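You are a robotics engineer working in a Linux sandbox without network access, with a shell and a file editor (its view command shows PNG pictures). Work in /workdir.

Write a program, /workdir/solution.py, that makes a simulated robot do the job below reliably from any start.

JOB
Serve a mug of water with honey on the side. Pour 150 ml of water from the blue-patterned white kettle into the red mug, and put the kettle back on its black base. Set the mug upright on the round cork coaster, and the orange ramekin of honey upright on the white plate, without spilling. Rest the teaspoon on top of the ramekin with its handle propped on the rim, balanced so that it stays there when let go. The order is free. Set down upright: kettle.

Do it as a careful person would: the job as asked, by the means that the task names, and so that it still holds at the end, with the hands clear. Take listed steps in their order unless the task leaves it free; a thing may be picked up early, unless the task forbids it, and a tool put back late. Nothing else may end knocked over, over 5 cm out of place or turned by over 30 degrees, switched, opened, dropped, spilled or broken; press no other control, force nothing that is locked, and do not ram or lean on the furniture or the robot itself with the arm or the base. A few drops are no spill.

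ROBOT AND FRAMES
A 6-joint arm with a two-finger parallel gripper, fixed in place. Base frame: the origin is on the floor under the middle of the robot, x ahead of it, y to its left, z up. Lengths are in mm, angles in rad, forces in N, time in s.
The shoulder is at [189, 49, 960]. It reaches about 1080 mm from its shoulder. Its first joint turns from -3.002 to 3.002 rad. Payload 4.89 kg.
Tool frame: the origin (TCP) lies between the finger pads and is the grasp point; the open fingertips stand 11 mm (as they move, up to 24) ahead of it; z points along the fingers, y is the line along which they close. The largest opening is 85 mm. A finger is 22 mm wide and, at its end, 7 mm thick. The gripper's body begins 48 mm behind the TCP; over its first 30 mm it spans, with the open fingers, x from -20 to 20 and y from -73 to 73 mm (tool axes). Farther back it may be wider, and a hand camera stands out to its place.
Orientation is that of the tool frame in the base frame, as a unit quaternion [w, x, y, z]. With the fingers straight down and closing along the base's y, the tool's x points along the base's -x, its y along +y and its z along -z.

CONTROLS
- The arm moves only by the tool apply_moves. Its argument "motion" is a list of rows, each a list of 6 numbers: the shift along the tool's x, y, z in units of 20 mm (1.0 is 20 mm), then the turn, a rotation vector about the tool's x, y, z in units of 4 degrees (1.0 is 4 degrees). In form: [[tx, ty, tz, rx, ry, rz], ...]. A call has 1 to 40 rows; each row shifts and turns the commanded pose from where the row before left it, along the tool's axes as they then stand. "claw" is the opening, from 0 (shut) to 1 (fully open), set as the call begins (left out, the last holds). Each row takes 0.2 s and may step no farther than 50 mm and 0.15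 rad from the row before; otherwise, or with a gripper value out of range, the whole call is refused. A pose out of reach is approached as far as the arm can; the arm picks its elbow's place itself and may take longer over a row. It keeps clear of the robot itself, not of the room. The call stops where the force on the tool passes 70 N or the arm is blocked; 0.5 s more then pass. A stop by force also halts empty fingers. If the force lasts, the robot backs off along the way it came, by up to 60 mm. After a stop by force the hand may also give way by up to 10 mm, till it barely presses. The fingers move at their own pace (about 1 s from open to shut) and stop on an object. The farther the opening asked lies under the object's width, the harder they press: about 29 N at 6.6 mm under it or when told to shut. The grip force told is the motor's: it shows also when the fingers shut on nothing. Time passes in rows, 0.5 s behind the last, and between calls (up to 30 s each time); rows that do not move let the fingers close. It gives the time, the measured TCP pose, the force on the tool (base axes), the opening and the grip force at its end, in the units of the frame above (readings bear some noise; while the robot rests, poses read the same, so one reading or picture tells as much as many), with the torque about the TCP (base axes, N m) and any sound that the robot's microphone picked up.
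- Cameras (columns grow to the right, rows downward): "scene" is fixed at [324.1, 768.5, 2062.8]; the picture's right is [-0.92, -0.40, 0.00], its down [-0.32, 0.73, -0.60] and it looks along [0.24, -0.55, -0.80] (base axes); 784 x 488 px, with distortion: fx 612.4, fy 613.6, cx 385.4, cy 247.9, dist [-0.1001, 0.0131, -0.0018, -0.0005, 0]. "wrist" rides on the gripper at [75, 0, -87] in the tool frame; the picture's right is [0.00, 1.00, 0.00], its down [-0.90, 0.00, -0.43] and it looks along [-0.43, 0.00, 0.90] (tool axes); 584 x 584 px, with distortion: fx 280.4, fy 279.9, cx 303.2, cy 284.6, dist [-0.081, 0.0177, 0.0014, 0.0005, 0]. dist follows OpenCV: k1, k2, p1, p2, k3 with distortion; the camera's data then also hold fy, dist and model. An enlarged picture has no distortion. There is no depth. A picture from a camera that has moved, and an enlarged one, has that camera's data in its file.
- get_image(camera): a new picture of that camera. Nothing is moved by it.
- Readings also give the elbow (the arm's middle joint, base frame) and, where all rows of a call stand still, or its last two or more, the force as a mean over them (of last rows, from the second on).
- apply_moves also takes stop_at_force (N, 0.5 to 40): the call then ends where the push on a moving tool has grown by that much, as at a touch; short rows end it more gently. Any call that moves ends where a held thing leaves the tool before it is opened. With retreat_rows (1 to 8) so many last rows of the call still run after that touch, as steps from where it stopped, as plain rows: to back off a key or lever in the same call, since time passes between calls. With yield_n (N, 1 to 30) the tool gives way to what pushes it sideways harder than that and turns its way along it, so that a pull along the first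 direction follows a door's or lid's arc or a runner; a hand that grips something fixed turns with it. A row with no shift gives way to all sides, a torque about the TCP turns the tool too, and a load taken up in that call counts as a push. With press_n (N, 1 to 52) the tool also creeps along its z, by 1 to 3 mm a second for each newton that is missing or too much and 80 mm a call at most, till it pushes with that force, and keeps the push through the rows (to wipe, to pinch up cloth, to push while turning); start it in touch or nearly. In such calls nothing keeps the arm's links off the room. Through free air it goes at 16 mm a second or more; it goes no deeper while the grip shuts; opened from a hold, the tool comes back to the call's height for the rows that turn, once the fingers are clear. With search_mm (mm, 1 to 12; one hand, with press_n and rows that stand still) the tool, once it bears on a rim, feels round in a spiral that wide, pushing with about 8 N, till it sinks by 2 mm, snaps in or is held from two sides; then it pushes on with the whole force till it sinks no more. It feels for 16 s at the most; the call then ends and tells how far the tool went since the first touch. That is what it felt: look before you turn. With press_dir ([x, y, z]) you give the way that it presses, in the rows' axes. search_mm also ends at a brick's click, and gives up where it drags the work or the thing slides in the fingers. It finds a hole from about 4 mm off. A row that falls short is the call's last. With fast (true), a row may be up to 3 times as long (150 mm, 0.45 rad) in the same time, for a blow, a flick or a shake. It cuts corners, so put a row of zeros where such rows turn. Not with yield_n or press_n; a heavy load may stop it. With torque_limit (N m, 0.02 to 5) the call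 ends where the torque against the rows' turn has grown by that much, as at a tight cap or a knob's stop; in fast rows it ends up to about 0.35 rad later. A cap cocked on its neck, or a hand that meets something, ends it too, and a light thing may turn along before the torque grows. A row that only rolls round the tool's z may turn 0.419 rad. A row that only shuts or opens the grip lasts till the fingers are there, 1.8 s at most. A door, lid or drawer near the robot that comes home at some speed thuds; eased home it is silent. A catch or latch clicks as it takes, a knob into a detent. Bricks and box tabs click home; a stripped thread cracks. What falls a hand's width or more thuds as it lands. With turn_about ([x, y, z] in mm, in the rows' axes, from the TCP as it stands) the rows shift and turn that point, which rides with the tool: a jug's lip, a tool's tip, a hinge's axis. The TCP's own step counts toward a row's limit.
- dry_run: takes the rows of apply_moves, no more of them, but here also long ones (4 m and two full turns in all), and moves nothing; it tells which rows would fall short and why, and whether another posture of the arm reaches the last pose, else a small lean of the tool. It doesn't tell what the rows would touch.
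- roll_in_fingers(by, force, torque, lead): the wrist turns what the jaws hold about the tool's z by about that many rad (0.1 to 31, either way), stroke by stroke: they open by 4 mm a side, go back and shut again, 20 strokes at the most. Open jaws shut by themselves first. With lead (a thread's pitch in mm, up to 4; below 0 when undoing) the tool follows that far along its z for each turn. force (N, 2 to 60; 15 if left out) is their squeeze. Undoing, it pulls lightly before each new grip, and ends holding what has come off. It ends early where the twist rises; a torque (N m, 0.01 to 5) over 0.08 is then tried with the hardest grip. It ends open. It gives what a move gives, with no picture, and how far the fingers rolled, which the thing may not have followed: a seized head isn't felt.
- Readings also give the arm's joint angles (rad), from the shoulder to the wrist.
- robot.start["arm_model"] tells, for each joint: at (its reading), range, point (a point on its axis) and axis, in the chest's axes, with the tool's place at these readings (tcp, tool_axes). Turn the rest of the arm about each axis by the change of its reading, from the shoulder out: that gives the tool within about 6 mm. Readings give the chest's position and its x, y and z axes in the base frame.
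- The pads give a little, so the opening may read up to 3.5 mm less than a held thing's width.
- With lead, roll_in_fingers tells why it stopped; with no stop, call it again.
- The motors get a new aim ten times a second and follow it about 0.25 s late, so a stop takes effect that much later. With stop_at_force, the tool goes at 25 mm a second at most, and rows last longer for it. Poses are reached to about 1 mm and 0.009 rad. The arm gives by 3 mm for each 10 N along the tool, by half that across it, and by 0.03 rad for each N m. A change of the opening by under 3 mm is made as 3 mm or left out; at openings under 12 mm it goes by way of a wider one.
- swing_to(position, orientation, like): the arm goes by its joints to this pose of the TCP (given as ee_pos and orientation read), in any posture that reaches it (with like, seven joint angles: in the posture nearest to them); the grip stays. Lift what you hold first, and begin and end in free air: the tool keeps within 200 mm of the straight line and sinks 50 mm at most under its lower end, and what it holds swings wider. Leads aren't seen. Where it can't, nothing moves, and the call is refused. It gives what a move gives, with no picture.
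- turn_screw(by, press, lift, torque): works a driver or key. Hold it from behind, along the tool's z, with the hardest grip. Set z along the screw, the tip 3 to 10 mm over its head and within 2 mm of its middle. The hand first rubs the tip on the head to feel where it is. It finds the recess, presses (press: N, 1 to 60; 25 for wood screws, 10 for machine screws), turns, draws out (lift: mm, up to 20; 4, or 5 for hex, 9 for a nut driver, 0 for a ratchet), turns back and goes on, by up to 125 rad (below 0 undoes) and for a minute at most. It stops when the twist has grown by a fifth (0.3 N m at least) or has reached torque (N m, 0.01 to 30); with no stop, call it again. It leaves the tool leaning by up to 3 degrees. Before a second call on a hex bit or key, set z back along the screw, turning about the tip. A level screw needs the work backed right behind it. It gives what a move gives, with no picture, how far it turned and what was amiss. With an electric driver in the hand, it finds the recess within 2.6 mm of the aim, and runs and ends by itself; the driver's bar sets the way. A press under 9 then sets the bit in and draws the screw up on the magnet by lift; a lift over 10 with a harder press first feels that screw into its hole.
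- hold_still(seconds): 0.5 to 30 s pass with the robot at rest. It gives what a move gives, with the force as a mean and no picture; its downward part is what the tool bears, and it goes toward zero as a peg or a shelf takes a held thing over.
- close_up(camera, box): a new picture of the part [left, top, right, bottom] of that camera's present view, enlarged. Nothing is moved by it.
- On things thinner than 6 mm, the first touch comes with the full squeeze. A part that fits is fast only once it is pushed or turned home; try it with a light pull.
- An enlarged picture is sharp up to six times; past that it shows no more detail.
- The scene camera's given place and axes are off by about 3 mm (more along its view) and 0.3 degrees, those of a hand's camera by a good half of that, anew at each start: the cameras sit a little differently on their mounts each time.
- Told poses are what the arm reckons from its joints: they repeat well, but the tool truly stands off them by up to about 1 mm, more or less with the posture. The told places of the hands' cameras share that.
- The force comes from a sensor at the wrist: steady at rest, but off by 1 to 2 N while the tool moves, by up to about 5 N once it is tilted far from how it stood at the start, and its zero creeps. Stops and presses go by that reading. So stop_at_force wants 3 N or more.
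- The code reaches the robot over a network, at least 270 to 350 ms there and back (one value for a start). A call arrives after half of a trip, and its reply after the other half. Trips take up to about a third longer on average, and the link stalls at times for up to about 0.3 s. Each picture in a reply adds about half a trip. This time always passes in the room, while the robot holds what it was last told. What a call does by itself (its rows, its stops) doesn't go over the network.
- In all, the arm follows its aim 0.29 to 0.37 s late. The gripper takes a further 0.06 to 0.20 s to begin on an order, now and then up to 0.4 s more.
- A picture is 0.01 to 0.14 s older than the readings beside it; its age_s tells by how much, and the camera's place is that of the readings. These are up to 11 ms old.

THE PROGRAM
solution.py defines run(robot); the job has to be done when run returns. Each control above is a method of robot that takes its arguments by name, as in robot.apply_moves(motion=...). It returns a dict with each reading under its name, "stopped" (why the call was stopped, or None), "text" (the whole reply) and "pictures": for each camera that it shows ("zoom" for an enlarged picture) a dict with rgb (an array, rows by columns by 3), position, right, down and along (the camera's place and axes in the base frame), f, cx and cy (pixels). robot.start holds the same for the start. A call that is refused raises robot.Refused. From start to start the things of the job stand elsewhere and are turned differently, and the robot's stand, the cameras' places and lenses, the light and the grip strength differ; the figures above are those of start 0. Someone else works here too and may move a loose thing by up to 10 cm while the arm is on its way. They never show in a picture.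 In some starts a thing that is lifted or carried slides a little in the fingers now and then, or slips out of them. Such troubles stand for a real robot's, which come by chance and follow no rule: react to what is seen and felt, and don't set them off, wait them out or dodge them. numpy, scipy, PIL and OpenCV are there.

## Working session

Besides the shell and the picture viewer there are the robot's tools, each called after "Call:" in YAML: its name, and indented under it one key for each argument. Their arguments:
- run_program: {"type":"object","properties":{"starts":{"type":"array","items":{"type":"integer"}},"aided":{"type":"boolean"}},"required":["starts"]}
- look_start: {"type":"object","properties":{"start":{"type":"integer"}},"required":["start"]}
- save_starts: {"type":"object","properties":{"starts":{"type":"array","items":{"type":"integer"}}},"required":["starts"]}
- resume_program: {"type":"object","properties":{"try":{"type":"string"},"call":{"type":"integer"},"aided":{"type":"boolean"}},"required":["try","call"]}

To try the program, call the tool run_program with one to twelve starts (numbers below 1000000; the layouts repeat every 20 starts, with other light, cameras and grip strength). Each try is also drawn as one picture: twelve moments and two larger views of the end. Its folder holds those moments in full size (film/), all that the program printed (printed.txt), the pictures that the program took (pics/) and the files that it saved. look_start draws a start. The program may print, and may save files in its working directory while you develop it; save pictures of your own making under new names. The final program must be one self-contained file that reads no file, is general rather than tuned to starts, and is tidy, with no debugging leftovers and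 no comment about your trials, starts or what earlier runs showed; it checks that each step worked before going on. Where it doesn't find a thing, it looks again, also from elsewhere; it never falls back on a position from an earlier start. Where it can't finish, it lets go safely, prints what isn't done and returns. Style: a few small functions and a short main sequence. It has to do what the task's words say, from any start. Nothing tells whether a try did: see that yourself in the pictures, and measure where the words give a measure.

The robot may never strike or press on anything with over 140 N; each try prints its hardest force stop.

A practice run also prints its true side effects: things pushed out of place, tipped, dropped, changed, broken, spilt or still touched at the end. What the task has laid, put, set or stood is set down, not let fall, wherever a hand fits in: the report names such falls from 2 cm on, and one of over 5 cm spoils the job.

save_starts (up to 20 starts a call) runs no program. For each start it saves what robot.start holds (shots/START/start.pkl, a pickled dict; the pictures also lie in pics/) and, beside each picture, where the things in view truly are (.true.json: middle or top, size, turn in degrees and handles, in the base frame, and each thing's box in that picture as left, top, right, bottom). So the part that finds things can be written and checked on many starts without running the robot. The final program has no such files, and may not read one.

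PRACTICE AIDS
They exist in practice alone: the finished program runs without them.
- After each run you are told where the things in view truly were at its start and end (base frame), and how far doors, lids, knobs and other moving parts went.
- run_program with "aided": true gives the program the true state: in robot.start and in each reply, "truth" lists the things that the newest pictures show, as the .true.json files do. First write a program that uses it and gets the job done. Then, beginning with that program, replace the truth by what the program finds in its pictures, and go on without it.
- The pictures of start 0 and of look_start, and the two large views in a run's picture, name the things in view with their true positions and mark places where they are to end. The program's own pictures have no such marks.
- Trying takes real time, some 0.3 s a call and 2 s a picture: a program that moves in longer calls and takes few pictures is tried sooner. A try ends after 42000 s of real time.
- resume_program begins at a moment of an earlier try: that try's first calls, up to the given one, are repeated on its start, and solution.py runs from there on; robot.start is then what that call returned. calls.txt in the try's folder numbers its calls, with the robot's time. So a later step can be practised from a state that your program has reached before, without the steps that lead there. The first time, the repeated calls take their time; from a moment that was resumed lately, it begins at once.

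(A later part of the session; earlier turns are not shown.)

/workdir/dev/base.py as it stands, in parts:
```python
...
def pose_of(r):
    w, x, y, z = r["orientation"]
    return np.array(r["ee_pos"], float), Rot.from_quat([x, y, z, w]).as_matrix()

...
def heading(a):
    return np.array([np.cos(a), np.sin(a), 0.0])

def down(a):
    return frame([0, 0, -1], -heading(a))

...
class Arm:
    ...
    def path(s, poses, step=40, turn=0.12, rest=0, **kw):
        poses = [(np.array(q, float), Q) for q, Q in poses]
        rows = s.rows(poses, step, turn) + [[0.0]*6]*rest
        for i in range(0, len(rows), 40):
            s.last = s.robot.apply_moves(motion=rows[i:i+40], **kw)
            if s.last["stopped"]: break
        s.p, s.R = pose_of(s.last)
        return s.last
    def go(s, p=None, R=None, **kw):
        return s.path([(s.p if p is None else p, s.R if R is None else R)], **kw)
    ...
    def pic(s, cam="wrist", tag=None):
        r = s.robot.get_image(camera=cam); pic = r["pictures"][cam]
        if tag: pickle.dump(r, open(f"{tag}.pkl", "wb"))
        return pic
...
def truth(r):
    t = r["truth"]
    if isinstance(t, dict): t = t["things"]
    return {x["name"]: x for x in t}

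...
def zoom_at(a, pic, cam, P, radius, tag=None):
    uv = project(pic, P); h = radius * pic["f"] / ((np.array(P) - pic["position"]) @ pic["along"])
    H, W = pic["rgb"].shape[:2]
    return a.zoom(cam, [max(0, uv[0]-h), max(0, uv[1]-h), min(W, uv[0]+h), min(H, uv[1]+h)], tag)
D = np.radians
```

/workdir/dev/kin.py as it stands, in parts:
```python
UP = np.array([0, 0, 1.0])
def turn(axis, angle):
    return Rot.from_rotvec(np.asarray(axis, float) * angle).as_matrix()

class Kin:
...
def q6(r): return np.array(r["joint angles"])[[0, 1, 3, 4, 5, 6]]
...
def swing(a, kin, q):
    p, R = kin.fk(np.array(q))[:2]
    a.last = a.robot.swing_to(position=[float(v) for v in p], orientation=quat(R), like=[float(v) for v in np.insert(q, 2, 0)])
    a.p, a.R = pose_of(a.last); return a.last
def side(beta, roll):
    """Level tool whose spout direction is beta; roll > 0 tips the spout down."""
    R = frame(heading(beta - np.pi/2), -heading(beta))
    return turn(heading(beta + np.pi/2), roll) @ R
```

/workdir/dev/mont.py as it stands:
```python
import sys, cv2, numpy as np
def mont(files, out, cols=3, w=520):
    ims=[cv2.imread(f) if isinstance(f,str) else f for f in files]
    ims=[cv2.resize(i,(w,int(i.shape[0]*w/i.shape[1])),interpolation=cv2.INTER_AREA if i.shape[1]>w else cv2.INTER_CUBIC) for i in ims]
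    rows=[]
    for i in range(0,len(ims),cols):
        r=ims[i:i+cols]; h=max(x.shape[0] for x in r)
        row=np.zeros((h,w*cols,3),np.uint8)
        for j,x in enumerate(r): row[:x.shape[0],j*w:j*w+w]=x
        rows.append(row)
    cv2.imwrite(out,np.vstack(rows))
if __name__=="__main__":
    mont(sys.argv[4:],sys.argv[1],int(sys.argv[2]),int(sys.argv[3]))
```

View /workdir/tmp/a.png

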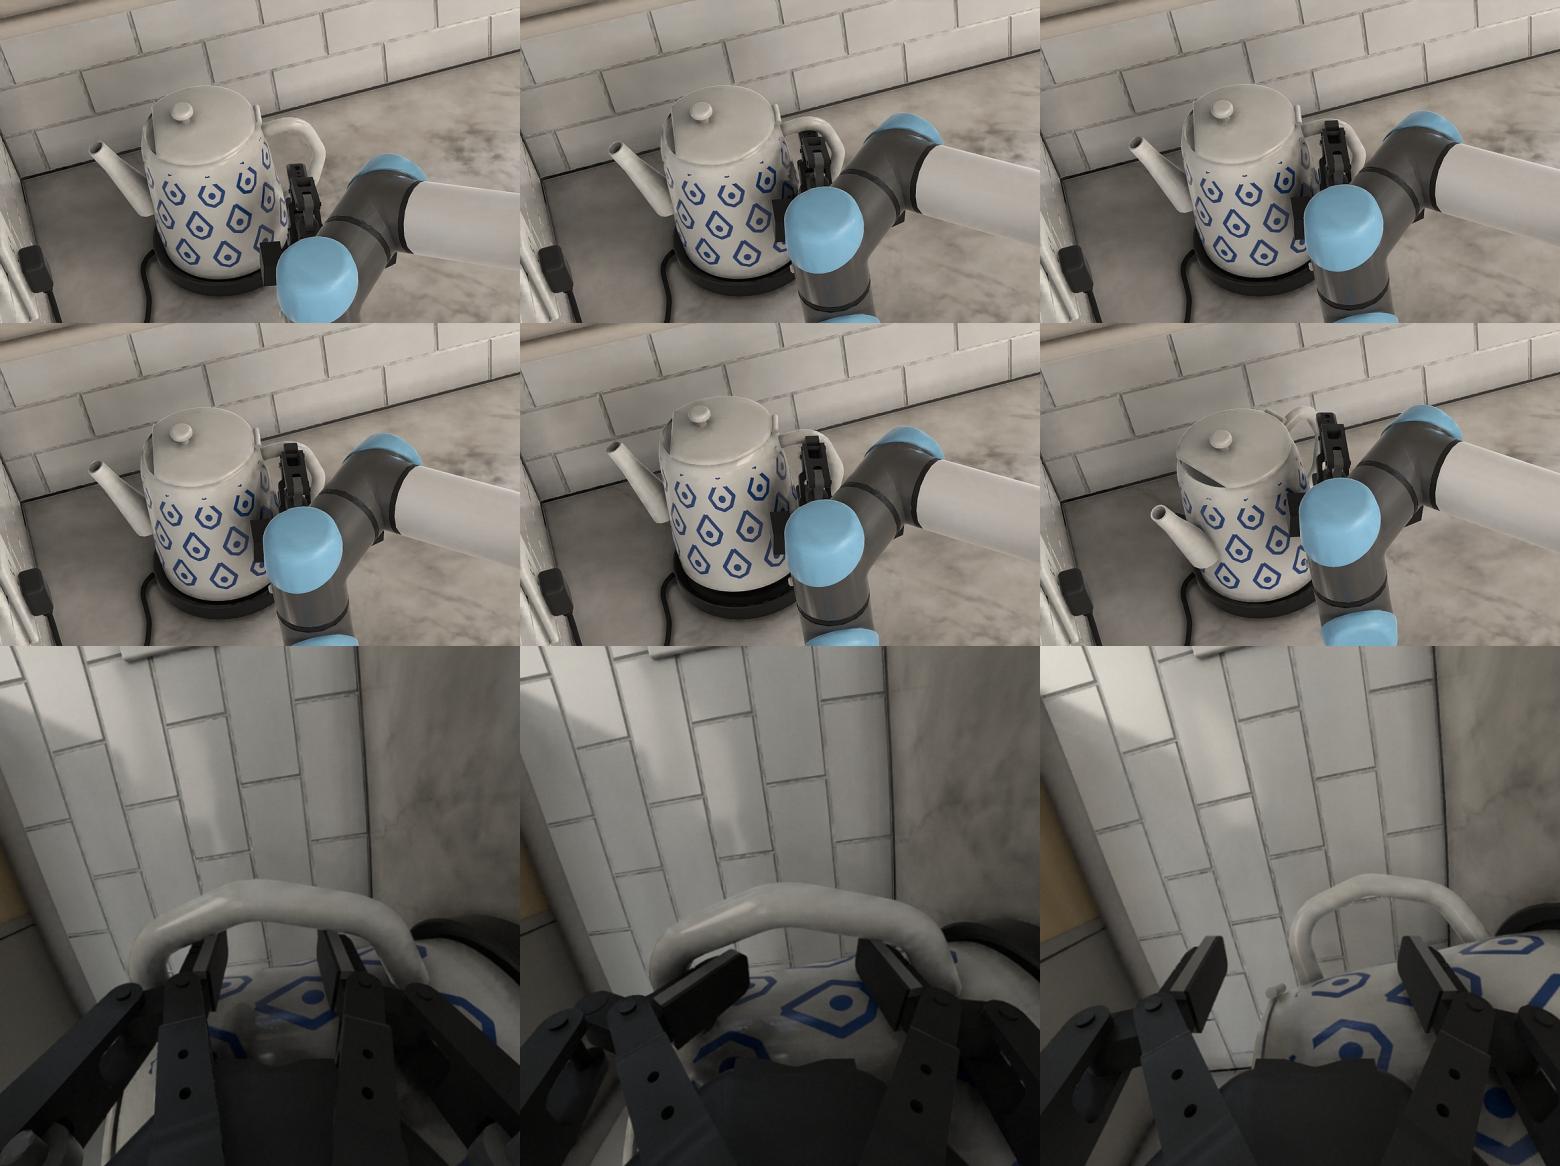

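```bash
cd /workdir; cat > dev/e5.py <<'EOF'

def run(robot):
    np.set_printoptions(suppress=True, precision=2)
    a = Arm(robot); kin = Kin(robot.start)
    K = np.array([1034, -35, 0.]); beta = D(37); u = heading(beta); t = heading(beta - np.pi/2)
    def show(tag, box=(170, 60, 370, 240)):
        r = robot.hold_still(seconds=1); p, R = pose_of(r)
        print(tag, "tcp", np.array([(p-K)@u, (p-K)@t, p[2]]), "roll %.1f pitch %.1f" % (np.degrees(np.arcsin(R[2, 0])), np.degrees(np.arcsin(R[2, 2]))), r["mean force"], r["ft_torque"], r["finger_gap"], r["finger_force"], "h" if "hardest" in r["text"] else "")
        r = robot.close_up(camera="scene", box=list(box)); k = truth(r).get("ceramic kettle")
        if k: print("     ", k["centre"], k["yaw"], k["tilt"], k["foot_top_z"], k["handles"])
    a.go([560, -50, 1100], down(0), claw=64/85)
    q = q6(a.last); q[3] -= np.pi/2; q[4] = -0.5; q[5] = 0.8
    swing(a, kin, q)
    def at(s, z, d, roll): return K + s*u + z*UP + d*t, side(beta, D(roll))
    a.go(*at(-123, 1130, -130, 50)); a.go(*at(-123, 1036, -50, 50)); a.pic(tag="pre"); show("pre")
    r = a.go(*at(-123, 1036, 8, 50), step=5, stop_at_force=6); print(r["stopped"])
    show("in"); a.pic()
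    a.go(*at(-120.4, 1041.5, 8, 35), step=2, turn=0.03); show("engage"); a.pic()
    a.go(*at(-121.4, 1046, 8, 30), step=2, turn=0.03); show("1"); a.pic()
    a.go(*at(-122.4, 1052, 8, 25), step=2, turn=0.03); show("2"); a.pic()
    a.go(*at(-122.4, 1070, 8, 25), step=3, turn=0.03); show("3"); a.pic()
    a.go(*at(-122.4, 1100, 8, 25), step=5, turn=0.03); show("4"); a.pic()
    robot.hold_still(seconds=15); show("5"); a.pic()
EOF
cat dev/base.py dev/kin.py dev/e5.py > solution.py
```

```text
(no output)
```

Call:
run_program:
  starts: [0]
  aided: true

```text
start 0: the program ran to its end; ended at 65 s after 35 calls; force stops 0; side effects: teaspoon lies in ramekin, not on its rim; kettle is still touched; picture: runs/006_start0/film.png
truly, at the start (base frame, mm): ceramic kettle middle [1028.0, -40.0, 1020.0], turned -143.0 degrees; mug middle [597.0, 351.0, 962.0], turned 81.0 degrees; cork coaster middle [509.0, 55.0, 918.0], turned 27.0 degrees; ramekin middle [555.0, -141.0, 936.0], turned -142.0 degrees; side plate middle [594.0, -349.0, 927.0], turned 59.0 degrees; teaspoon middle [453.0, -101.0, 919.0], turned 147.0 degrees; faucet spout middle [358.0, -722.0, 1248.0], turned to 0.0 degrees (shut -35.0, open 70.0)
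truly, at the end (base frame, mm): ceramic kettle middle [1024.0, -43.0, 1092.0], turned -143.0 degrees; mug middle [597.0, 351.0, 962.0], turned 81.0 degrees; cork coaster middle [509.0, 55.0, 918.0], turned 27.0 degrees; ramekin middle [555.0, -141.0, 936.0], turned -142.0 degrees; side plate middle [594.0, -349.0, 927.0], turned 59.0 degrees; kettle lid middle [1020.0, -47.0, 1184.0], turned to -0.0 degrees (shut 0.0, open 82.0); kettle base middle [1034.0, -35.0, 926.0], turned -143.0 degrees; kettle base cord middle [1078.0, 149.0, 952.0]; kettle base plug middle [1089.0, 212.0, 1100.0], turned -45.0 degrees
truly, parts that move: faucet spout turns from -35 (shut) to 70 (open) degrees: 0 at the start, 0 to 0 on the way, 0 at the end; kettle lid turns from 0 (shut) to 82 (open) degrees: -0 at the start, -0 to -0 on the way, -0 at the end; sink light switch turns from 0 (shut) to 40 (open) degrees: 40 at the start, 40 to 40 on the way, 40 at the end
pre tcp [-122.09  -49.68 1035.9 ] roll 49.7 pitch 0.0 [2.73, 1.84, -0.06] [-0.05, 0.01, -0.45] 64.4 0.1 
      [1028.0, -40.0, 1020.0] -143.0 0 [931.0, 1109.0] [[934.0, -111.0, 1046.0]]
None
in tcp [-123.22    8.32 1035.7 ] roll 50.2 pitch 0.2 [2.56, 2.08, -0.35] [-0.1, 0.0, -0.39] 64.4 0.0 
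      [1028.0, -40.0, 1020.0] -143.0 0 [931.0, 1109.0] [[934.0, -111.0, 1046.0]]
engage tcp [-120.2     7.97 1041.3 ] roll 35.2 pitch -0.2 [3.05, 2.25, -1.03] [-0.05, 0.05, -0.41] 64.4 0.1 
      [1028.0, -40.0, 1020.0] -143.0 0 [931.0, 1109.0] [[934.0, -111.0, 1046.0]]
1 tcp [-121.36    8.34 1043.3 ] roll 32.3 pitch 0.4 [2.86, 2.02, -13.6] [-0.96, 1.06, -0.43] 64.4 0.6 
      [1025.0, -42.0, 1021.0] -143.0 1 [930.0, 1113.0] [[931.0, -113.0, 1049.0]]
2 tcp [-122.8     8.26 1052.  ] roll 25.6 pitch 0.1 [2.31, 1.77, -14.64] [-1.18, 1.23, -0.34] 64.8 1.2 
      [1025.0, -41.0, 1043.0] -143.0 6 [941.0, 1144.0] [[929.0, -114.0, 1057.0]]
3 tcp [-123.64    7.38 1070.3 ] roll 24.8 pitch -0.3 [2.75, 1.71, -14.43] [-1.11, 1.27, -0.43] 64.8 1.3 
      [1024.0, -42.0, 1063.0] -143.0 6 [959.0, 1166.0] [[928.0, -114.0, 1075.0]]
4 tcp [-123.88    8.2  1099.6 ] roll 24.8 pitch -0.3 [2.53, 1.49, -14.76] [-1.15, 1.25, -0.41] 64.8 1.2 
      [1024.0, -42.0, 1092.0] -143.0 6 [989.0, 1195.0] [[928.0, -115.0, 1105.0]]
5 tcp [-123.88    8.2  1099.6 ] roll 24.8 pitch -0.3 [2.47, 1.55, -14.72] [-1.15, 1.26, -0.35] 64.8 1.3 
      [1024.0, -43.0, 1092.0] -143.0 6 [989.0, 1195.0] [[928.0, -115.0, 1105.0]]
```

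```bash
cd /workdir; d=$(ls -d runs/* | tail -1); echo $d; python3 dev/mont.py tmp/a.png 4 390 $d/pics/*zoom.png $(ls $d/pics/*wrist.png | tail -8)
```

```text
runs/006_start0
```

View /workdir/tmp/a.png

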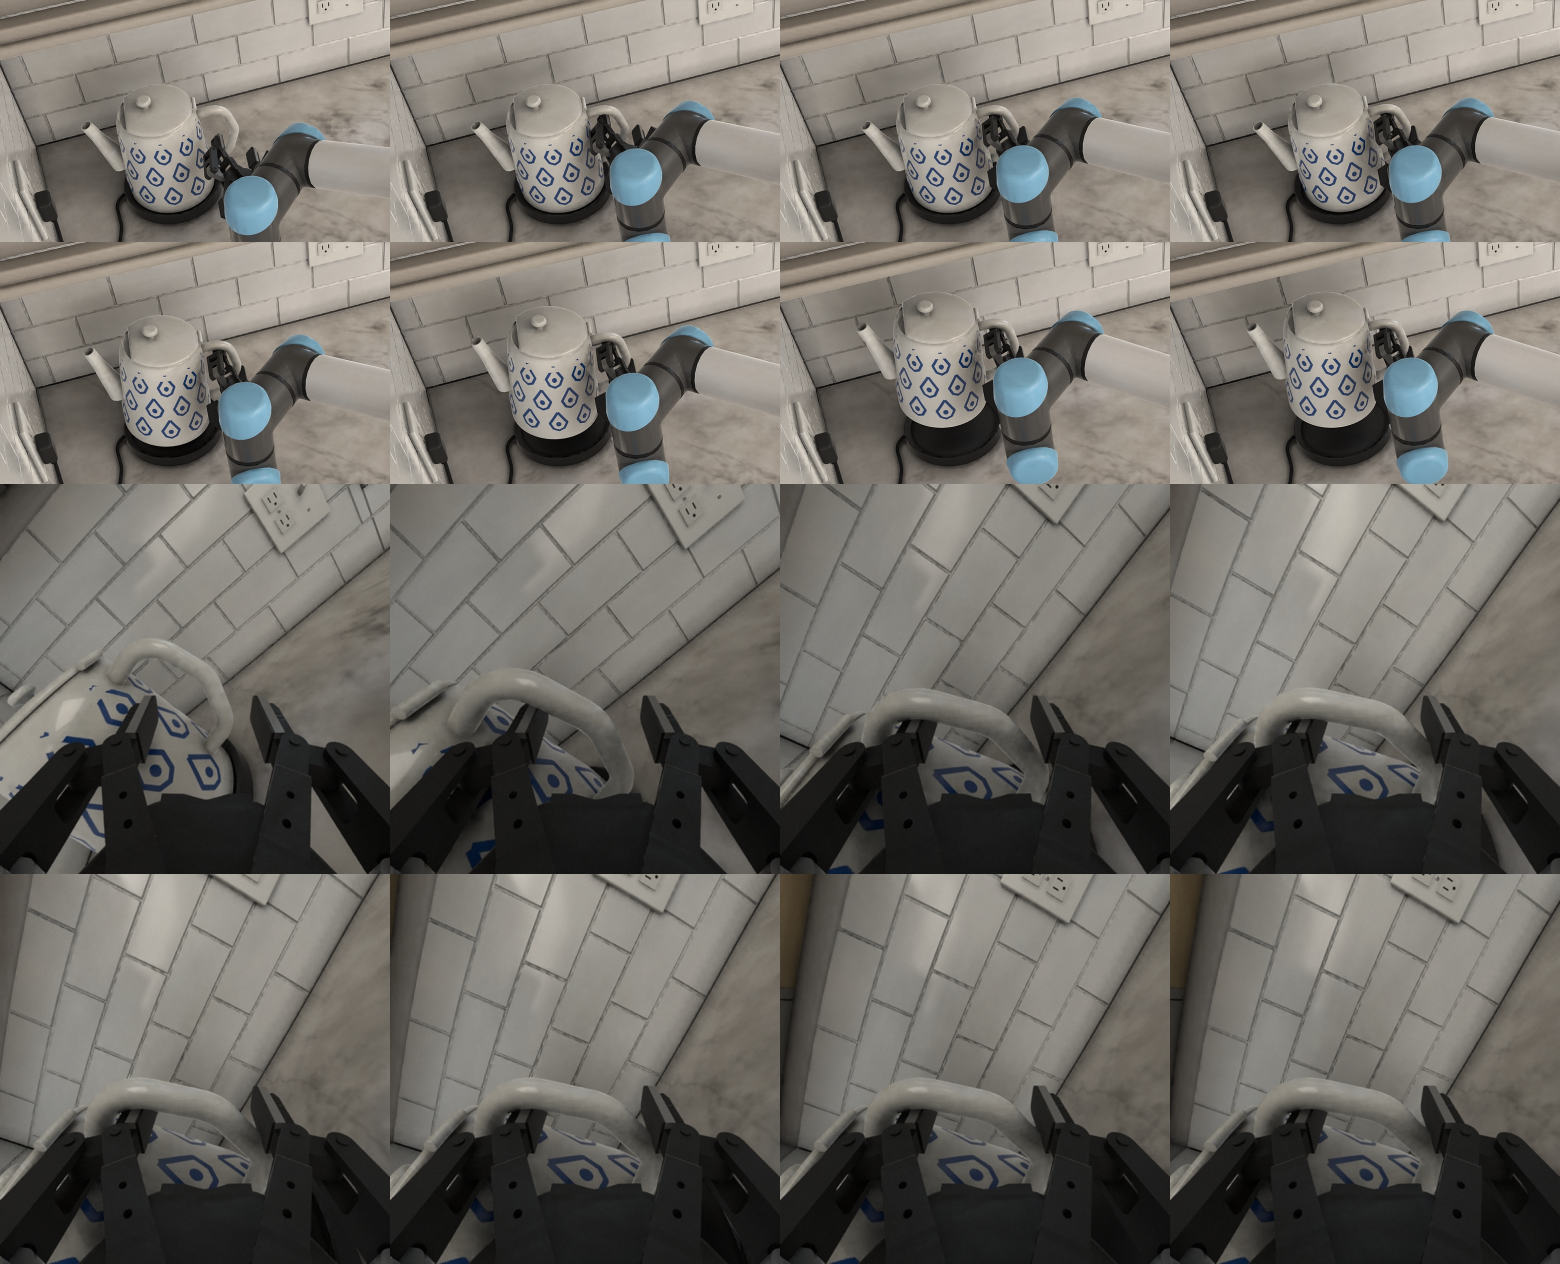

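```bash
cd /workdir; cat > dev/e6.py <<'EOF'

def held(lip, beta, th):
    """Tool pose that puts the spout's lip there, at this tilt."""
    u = heading(beta); t = heading(beta - np.pi/2); Q = turn(-t, th)
    return np.array(lip) + Q @ (-242.3*u - 59.3*UP + 8*t), side(beta, D(30.8) + th)

def run(robot):
    np.set_printoptions(suppress=True, precision=2)
    a = Arm(robot)
    M = np.array([594, 332, 0.]); beta = D(80); u = heading(beta)
    a.go(a.p + 40*UP, step=10)
    a.go(*held([950, 60, 1225], D(50), 0), step=20, turn=0.05)
    a.go(*held(M - 12*u + 1225*UP, beta, 0), step=20, turn=0.05)
    def lip(th): return M - 12*u + UP*(915 + max(125, 168*np.cos(th) - 48*np.sin(th) + 18, 93 + 12 + 28*np.tan(D(75) - th)))
    def show(tag, pic=False, s=1):
        r = robot.hold_still(seconds=s); p, R = pose_of(r)
        print(tag, r["time"], "roll %.2f" % np.degrees(np.arctan2(R[2, 0], -R[2, 1])), r["mean force"], r["ft_torque"], r["finger_gap"], r["finger_force"], [l for l in r["text"].split("\n") if "sound" in l or "hear" in l or "hardest" in l])
        if pic:
            r2 = robot.close_up(camera="scene", box=[280, 280, 440, 420]); k = truth(r2).get("ceramic kettle")
            if k: print("     ", k["centre"], k["yaw"], k["tilt"], k["foot_top_z"], k["handles"])
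        return r["mean force"][2]
    show(0, True, 2)
    a.path([held(lip(D(t)), beta, D(t)) for t in (10, 15, 20, 25)], step=15, turn=0.05)
    w0 = show(25, True, 3)
    th = 25
    while th < 62:
        th += 2 if th < 35 else 1
        a.go(*held(lip(D(th)), beta, D(th)))
        w = show(th); 
        if w - w0 > 0.35: break
    for i in range(4): w = show(th, True)
    for i in range(6): w = show(th)
    a.go(*held(lip(D(th+1)), beta, D(th+1)))
    for i in range(2): w = show(th+1, True)
    for i in range(6): w = show(th+1)
    a.path([held(lip(D(t)), beta, D(t)) for t in (th-5, 30, 25)], step=15, turn=0.05)
    show(25, True, 3); show(25, False, 3)
EOF
cat dev/base.py dev/kin.py dev/e6.py > solution.py
```

```text
(no output)
```

Call:
resume_program:
  try: "runs/006_start0"
  call: 35
  aided: true

```text
start 0: the program ran to its end; ended at 138 s after 39 calls; force stops 0; side effects: kettle tipped; teaspoon lies in ramekin, not on its rim; kettle is still touched; picture: runs/007_start0/film.png
truly, at the start (base frame, mm): ceramic kettle middle [1028.0, -40.0, 1020.0], turned -143.0 degrees; mug middle [597.0, 351.0, 962.0], turned 81.0 degrees; cork coaster middle [509.0, 55.0, 918.0], turned 27.0 degrees; ramekin middle [555.0, -141.0, 936.0], turned -142.0 degrees; side plate middle [594.0, -349.0, 927.0], turned 59.0 degrees; teaspoon middle [453.0, -101.0, 919.0], turned 147.0 degrees; faucet spout middle [358.0, -722.0, 1248.0], turned to 0.0 degrees (shut -35.0, open 70.0)
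truly, at the end (base frame, mm): ceramic kettle middle [564.0, 159.0, 1044.0], turned -102.0 degrees; mug middle [597.0, 351.0, 962.0], turned 81.0 degrees; kettle base top [1034.0, -35.0, 932.0], turned -135.0 degrees; cork coaster middle [509.0, 55.0, 918.0], turned 27.0 degrees; ramekin middle [555.0, -141.0, 936.0], turned -142.0 degrees; side plate middle [594.0, -349.0, 927.0], turned 59.0 degrees; teaspoon middle [453.0, -101.0, 919.0], turned 147.0 degrees; kettle lid middle [578.0, 221.0, 1111.0], turned to -0.0 degrees (shut 0.0, open 82.0); cake fork middle [431.0, 177.0, 919.0], turned -45.0 degrees
truly, parts that move: faucet spout turns from -35 (shut) to 70 (open) degrees: 0 at the start, 0 to 0 on the way, 0 at the end; kettle lid turns from 0 (shut) to 82 (open) degrees: -0 at the start, -0 to -0 on the way, -0 at the end; kettle switch turns from 0 (shut) to 14 (open) degrees: -0 at the start, -0 to -0 on the way, -0 at the end
0 77.4 roll 28.74 [1.39, 2.14, -14.89] [-1.57, -0.01, -0.35] 65.9 15.2 []
      [564.0, 191.0, 1151.0] -98.0 3 [1055.0, 1247.0] [[548.0, 75.0, 1182.0]]
25 86.0 roll 56.82 [1.1, 2.2, -14.43] [-0.74, -0.13, -0.33] 64.4 1.1 []
      [564.0, 158.0, 1042.0] -101.0 41 [889.0, 1196.0] [[550.0, 88.0, 1140.0]]
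27 89.8 roll 58.42 [0.59, -0.55, -9.62] [-0.21, -0.18, -0.33] 64.4 0.7 []
27 91.6 roll 58.42 [0.61, -0.53, -9.63] [-0.22, -0.23, -0.31] 64.4 0.9 []
      [563.0, 159.0, 1043.0] -101.0 42 [890.0, 1197.0] [[550.0, 89.0, 1141.0]]
27 93.9 roll 58.42 [0.59, -0.48, -9.65] [-0.22, -0.21, -0.3] 64.4 0.9 []
      [563.0, 159.0, 1043.0] -101.0 42 [890.0, 1197.0] [[550.0, 89.0, 1141.0]]
27 96.2 roll 58.42 [0.58, -0.39, -9.69] [-0.22, -0.22, -0.29] 64.4 0.9 []
      [563.0, 159.0, 1043.0] -101.0 42 [890.0, 1197.0] [[550.0, 89.0, 1141.0]]
27 98.5 roll 58.42 [0.62, -0.36, -9.74] [-0.23, -0.23, -0.3] 64.4 0.2 []
      [563.0, 159.0, 1043.0] -101.0 42 [890.0, 1197.0] [[550.0, 89.0, 1141.0]]
27 100.8 roll 58.42 [0.61, -0.35, -9.75] [-0.23, -0.22, -0.32] 64.4 1.1 []
27 102.6 roll 58.42 [0.63, -0.36, -9.79] [-0.22, -0.18, -0.35] 64.4 0.7 []
27 104.5 roll 58.42 [0.6, -0.31, -9.8] [-0.23, -0.21, -0.33] 64.4 1.7 []
27 106.3 roll 58.42 [0.59, -0.3, -9.84] [-0.23, -0.23, -0.3] 64.4 0.9 []
27 108.1 roll 58.42 [0.6, -0.22, -9.86] [-0.24, -0.26, -0.35] 64.4 1.0 []
27 109.9 roll 58.42 [0.58, -0.22, -9.9] [-0.23, -0.22, -0.35] 64.4 0.8 []
28 113.0 roll 59.60 [0.88, 1.2, -12.45] [-0.56, -0.26, -0.31] 64.4 1.0 []
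      [563.0, 160.0, 1046.0] -101.0 43 [891.0, 1201.0] [[550.0, 92.0, 1145.0]]
28 115.3 roll 59.60 [0.9, 1.28, -12.5] [-0.56, -0.2, -0.33] 64.4 1.3 []
      [563.0, 160.0, 1046.0] -101.0 43 [891.0, 1201.0] [[550.0, 92.0, 1145.0]]
28 117.6 roll 59.60 [0.88, 1.21, -12.51] [-0.56, -0.23, -0.32] 64.4 1.1 []
28 119.4 roll 59.60 [0.85, 1.24, -12.5] [-0.56, -0.24, -0.34] 64.4 0.6 []
28 121.2 roll 59.60 [0.84, 1.25, -12.54] [-0.56, -0.23, -0.32] 64.4 0.6 []
28 123.0 roll 59.60 [0.91, 1.28, -12.51] [-0.56, -0.25, -0.34] 64.4 1.8 []
28 124.8 roll 59.60 [0.86, 1.29, -12.51] [-0.54, -0.2, -0.32] 64.4 1.0 []
28 126.7 roll 59.60 [0.87, 1.28, -12.51] [-0.55, -0.19, -0.29] 64.4 0.9 []
25 133.1 roll 56.58 [1.19, 2.52, -14.83] [-1.05, -0.07, -0.35] 65.1 3.4 []
      [564.0, 159.0, 1044.0] -102.0 41 [891.0, 1197.0] [[550.0, 88.0, 1140.0]]
25 137.4 roll 56.58 [1.19, 2.44, -14.81] [-1.06, -0.08, -0.3] 65.1 2.9 []
```

```bash
cd /workdir; d=$(ls -d runs/* | tail -1); echo $d; python3 dev/mont.py tmp/a.png 3 520 $(ls $d/pics/*zoom.png | tail -9)
```

```text
runs/007_start0
```

View /workdir/tmp/a.png

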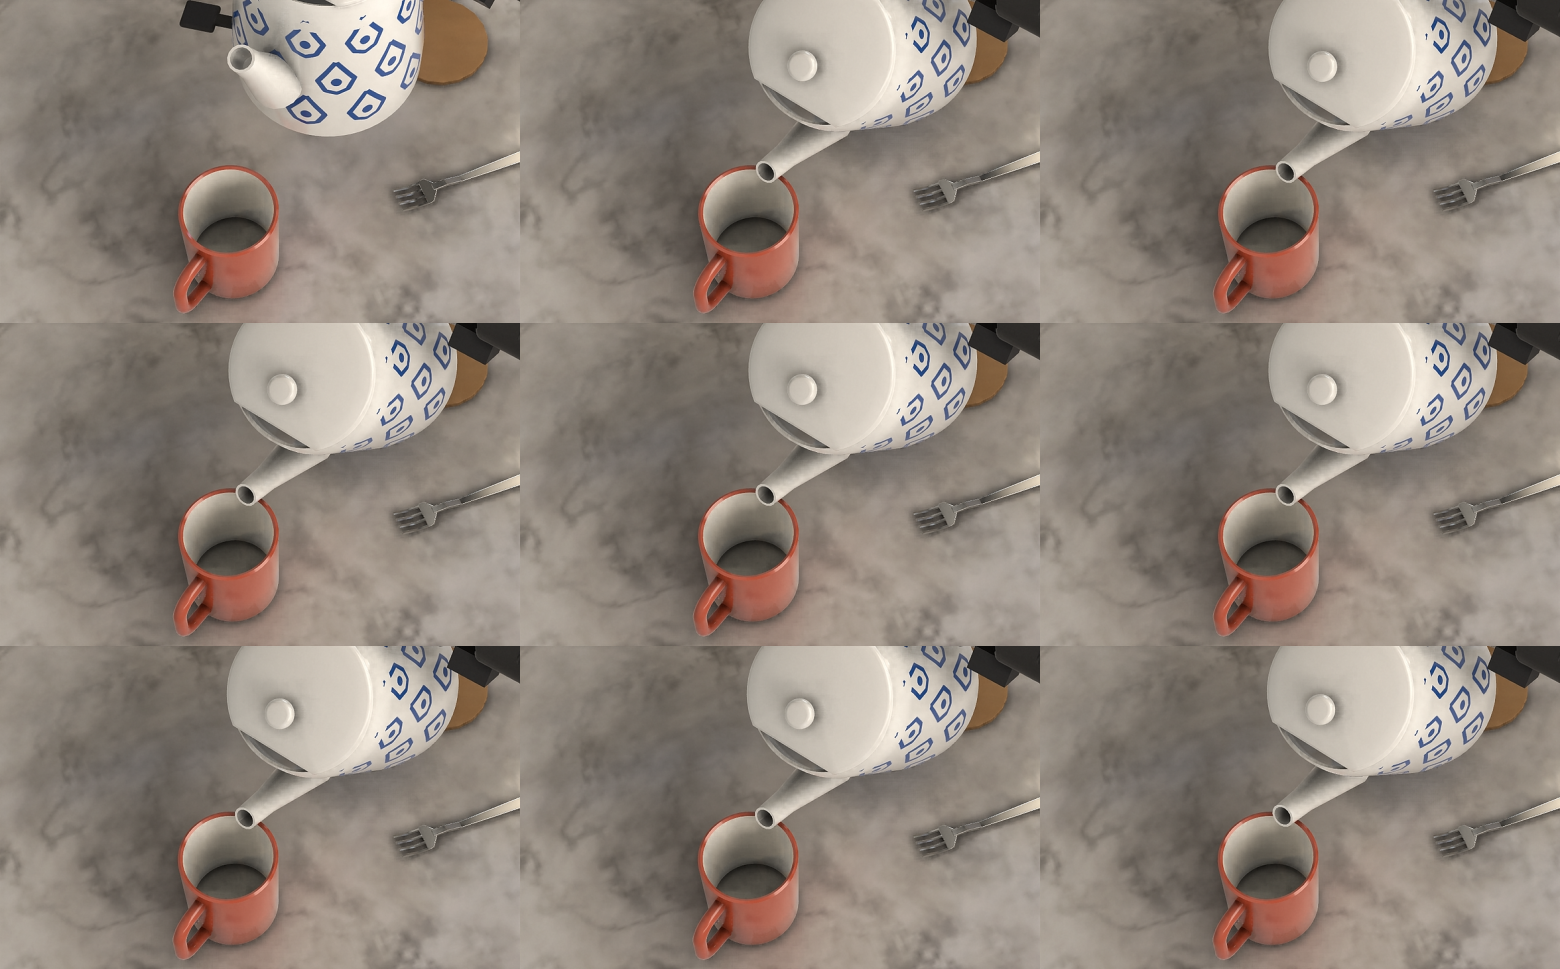

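```bash
cd /workdir; ls runs/007_start0/film runs/007_start0/pics | head -60; cat runs/007_start0/calls.txt | sed -n 33,48p; uptime
```

```text
runs/007_start0/film:
00_0s.png
01_12s.png
02_24s.png
03_36s.png
04_46s.png
05_70s.png
06_75s.png
07_88s.png
08_101s.png
09_113s.png
10_127s.png
11_138s.png

runs/007_start0/pics:
045_wrist.json
045_wrist.png
052_zoom.json
052_zoom.png
056_zoom.json
056_zoom.png
061_zoom.json
061_zoom.png
064_zoom.json
064_zoom.png
066_zoom.json
066_zoom.png
068_zoom.json
068_zoom.png
080_zoom.json
080_zoom.png
082_zoom.json
082_zoom.png
093_zoom.json
093_zoom.png
33 64.1 s hold_still
34 64.4 s close_up
35 64.9 s get_image
36 66.9 s apply_moves
37 69.5 s apply_moves
38 74.5 s apply_moves
39 77.4 s hold_still
40 77.7 s close_up
41 82.2 s apply_moves
42 86.0 s hold_still
43 86.3 s close_up
44 88.0 s apply_moves
45 89.8 s hold_still
46 91.6 s hold_still
47 91.9 s close_up
48 93.9 s hold_still
 12:00:36 up  1:01,  0 users,  load average: 0.13, 0.03, 0.01
```

View /workdir/runs/007_start0/film.png

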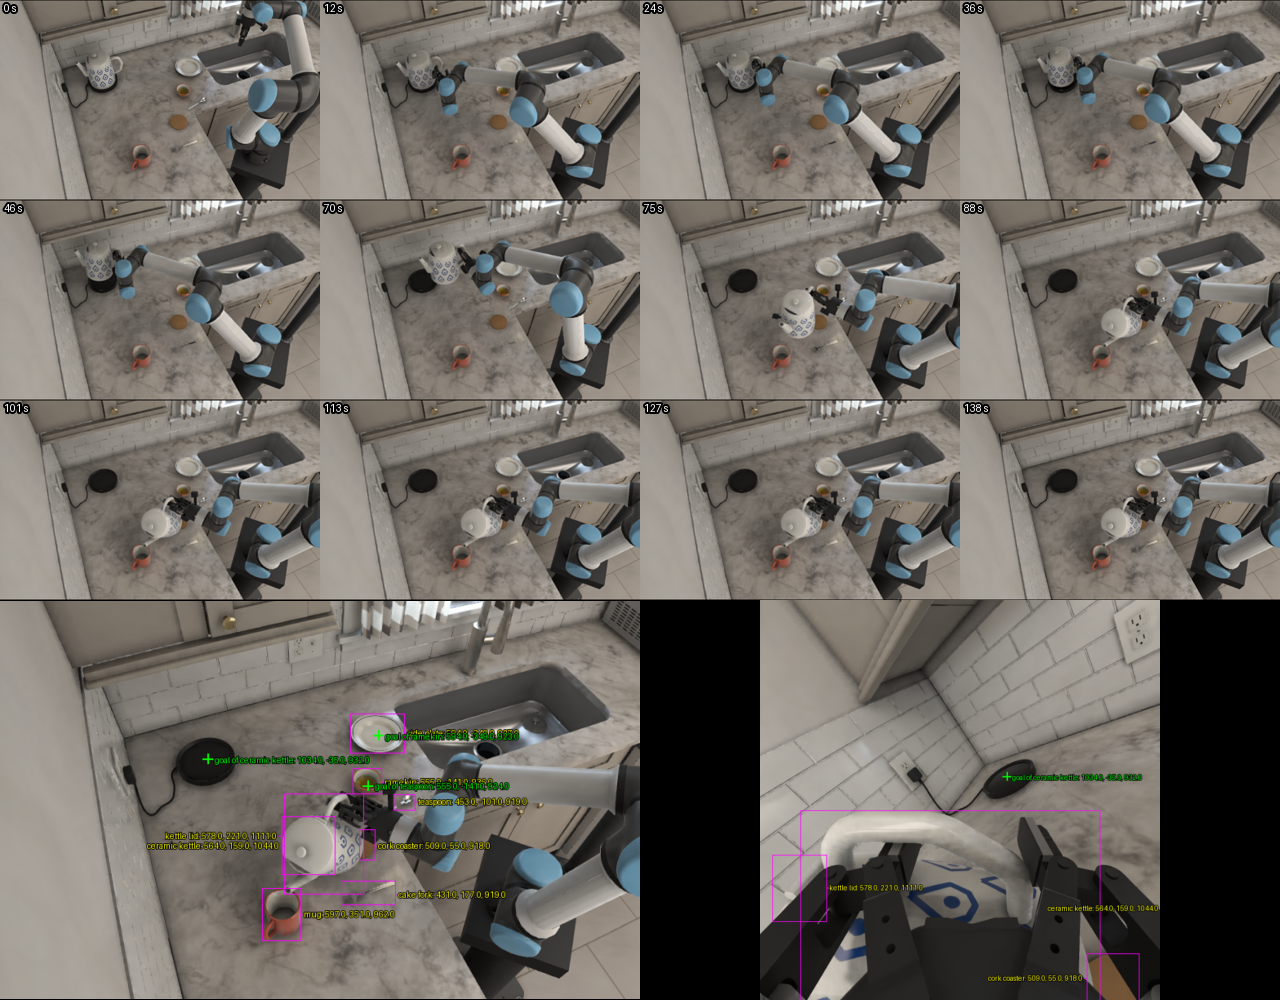

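```bash
cd /workdir; cat > dev/e7.py <<'EOF'

def run(robot):
    np.set_printoptions(suppress=True, precision=1)
    a = Arm(robot); kin = Kin(robot.start); T = truth(robot.start); sc = robot.start["pictures"]["scene"]
    beta = D(37); u = heading(beta); t = heading(beta - np.pi/2)
    K = np.array(T["ceramic kettle"]["centre"]) + 6.5*u; K[2] = 0
    M = np.array(T["mug"]["centre"]) - 19.5*heading(D(T["mug"]["yaw"])); M[2] = 0
    PITCH = D(3); n = [0]
    def ori(beta, roll): return turn(heading(beta), PITCH) @ side(beta, roll)
    state = {}
    def show(tag, pic=False, s=1):
        r = robot.hold_still(seconds=s); p, R = pose_of(r); roll = np.degrees(np.arctan2(R[2, 0], -R[2, 1]))
        print(tag, r["time"], "roll %.2f pitch %.1f" % (roll, np.degrees(np.arcsin(R[2, 2]))), r["mean force"], r["ft_torque"], r["finger_gap"], r["finger_force"], [l for l in r["text"].split("\n") if "sound" in l or "hear" in l or "hardest" in l])
        if pic:
            r2 = robot.get_image(camera="wrist"); pickle.dump(r2, open(f"h{n[0]}.pkl", "wb")); n[0] += 1; k = truth(r2).get("ceramic kettle")
            if k:
                c, h = np.array(k["centre"]), np.array(k["handles"][0]); v = c - h; uu = heading(np.arctan2(v[1], v[0])); tt = np.cross(uu, UP)
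                th = -np.arctan2(v[2], v @ uu) - np.arctan2(26, 119.1); d = turn(-tt, -th) @ (p - h)
                state.update(phi=roll - np.degrees(th), s=d @ uu - 125.6, z=d[2] + 1046, d=d @ tt)
                print("      tilt %.1f/%d" % (np.degrees(th), k["tilt"]), "dyaw %.1f" % np.degrees(np.arcsin(uu @ R[:, 2])), {k: round(float(v), 1) for k, v in state.items()})
        return r["mean force"][2]
    a.go([560, -50, 1130], down(0), claw=52/85)
    q = q6(a.last); q[3] -= np.pi/2; q[4] = -0.5; q[5] = 0.8
    swing(a, kin, q)
    def at(s, z, d, roll): return K + s*u + z*UP + d*t, ori(beta, D(roll))
    a.path([at(-123, 1130, -100, 52), at(-123, 1036, -50, 52)])
    r = a.go(*at(-123, 1036, -8, 52), step=10); w_empty = show("in")
    a.path([at(-121, 1036.5, -8, 35), at(-120, 1040, -8, 30), at(-120, 1050, -8, 30)], step=3, turn=0.04); show("up", True)
    a.go(*at(-120, 1150, -8, 30), step=15)
    def held(lip, beta, th):
        u = heading(beta); t = heading(beta - np.pi/2); Q = turn(-t, th)
        return np.array(lip) + Q @ ((state["s"] - 125)*u + (state["z"] - 1099)*UP + state["d"]*t), ori(beta, D(state["phi"]) + th)
    beta = D(80); u = heading(beta)
    a.path([held(K + [-90, 100, 1225], D(50), 0), held(M - 12*u + 1225*UP, beta, 0)], step=20, turn=0.05)
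    def lip(th): return M - 12*u + UP*(915 + max(125, 168*np.cos(th) - 48*np.sin(th) + 50, 93 + 15 + 28*np.tan(D(75) - th)))
    show(0, True)
    a.path([held(lip(D(t)), beta, D(t)) for t in (10, 20, 30)], step=15, turn=0.05)
    w0 = show(30, True, 2)
    th = 36
    while th < 64:
        th += 2
        a.go(*held(lip(D(th)), beta, D(th)), step=10, turn=0.03)
        w = show(th, th in (44, 52, 60))
        if w - w0 > 0.3: break
    zoom_at(a, sc, "scene", M + 1010*UP, 100)
    for i in range(5): w = show(th)
    zoom_at(a, sc, "scene", M + 1010*UP, 100)
    while th < 66 and w - w0 < 1.3:
        th += 1
        a.go(*held(lip(D(th)), beta, D(th)))
        for i in range(3): w = show(th)
    show(th, True)
    a.path([held(lip(D(t)), beta, D(t)) for t in (th-5, 38, 30)], step=15, turn=0.05)
    show(30, True, 2); zoom_at(a, sc, "scene", M + 1010*UP, 100)
EOF
cat dev/base.py dev/kin.py dev/e7.py > solution.py
```

```text
(no output)
```

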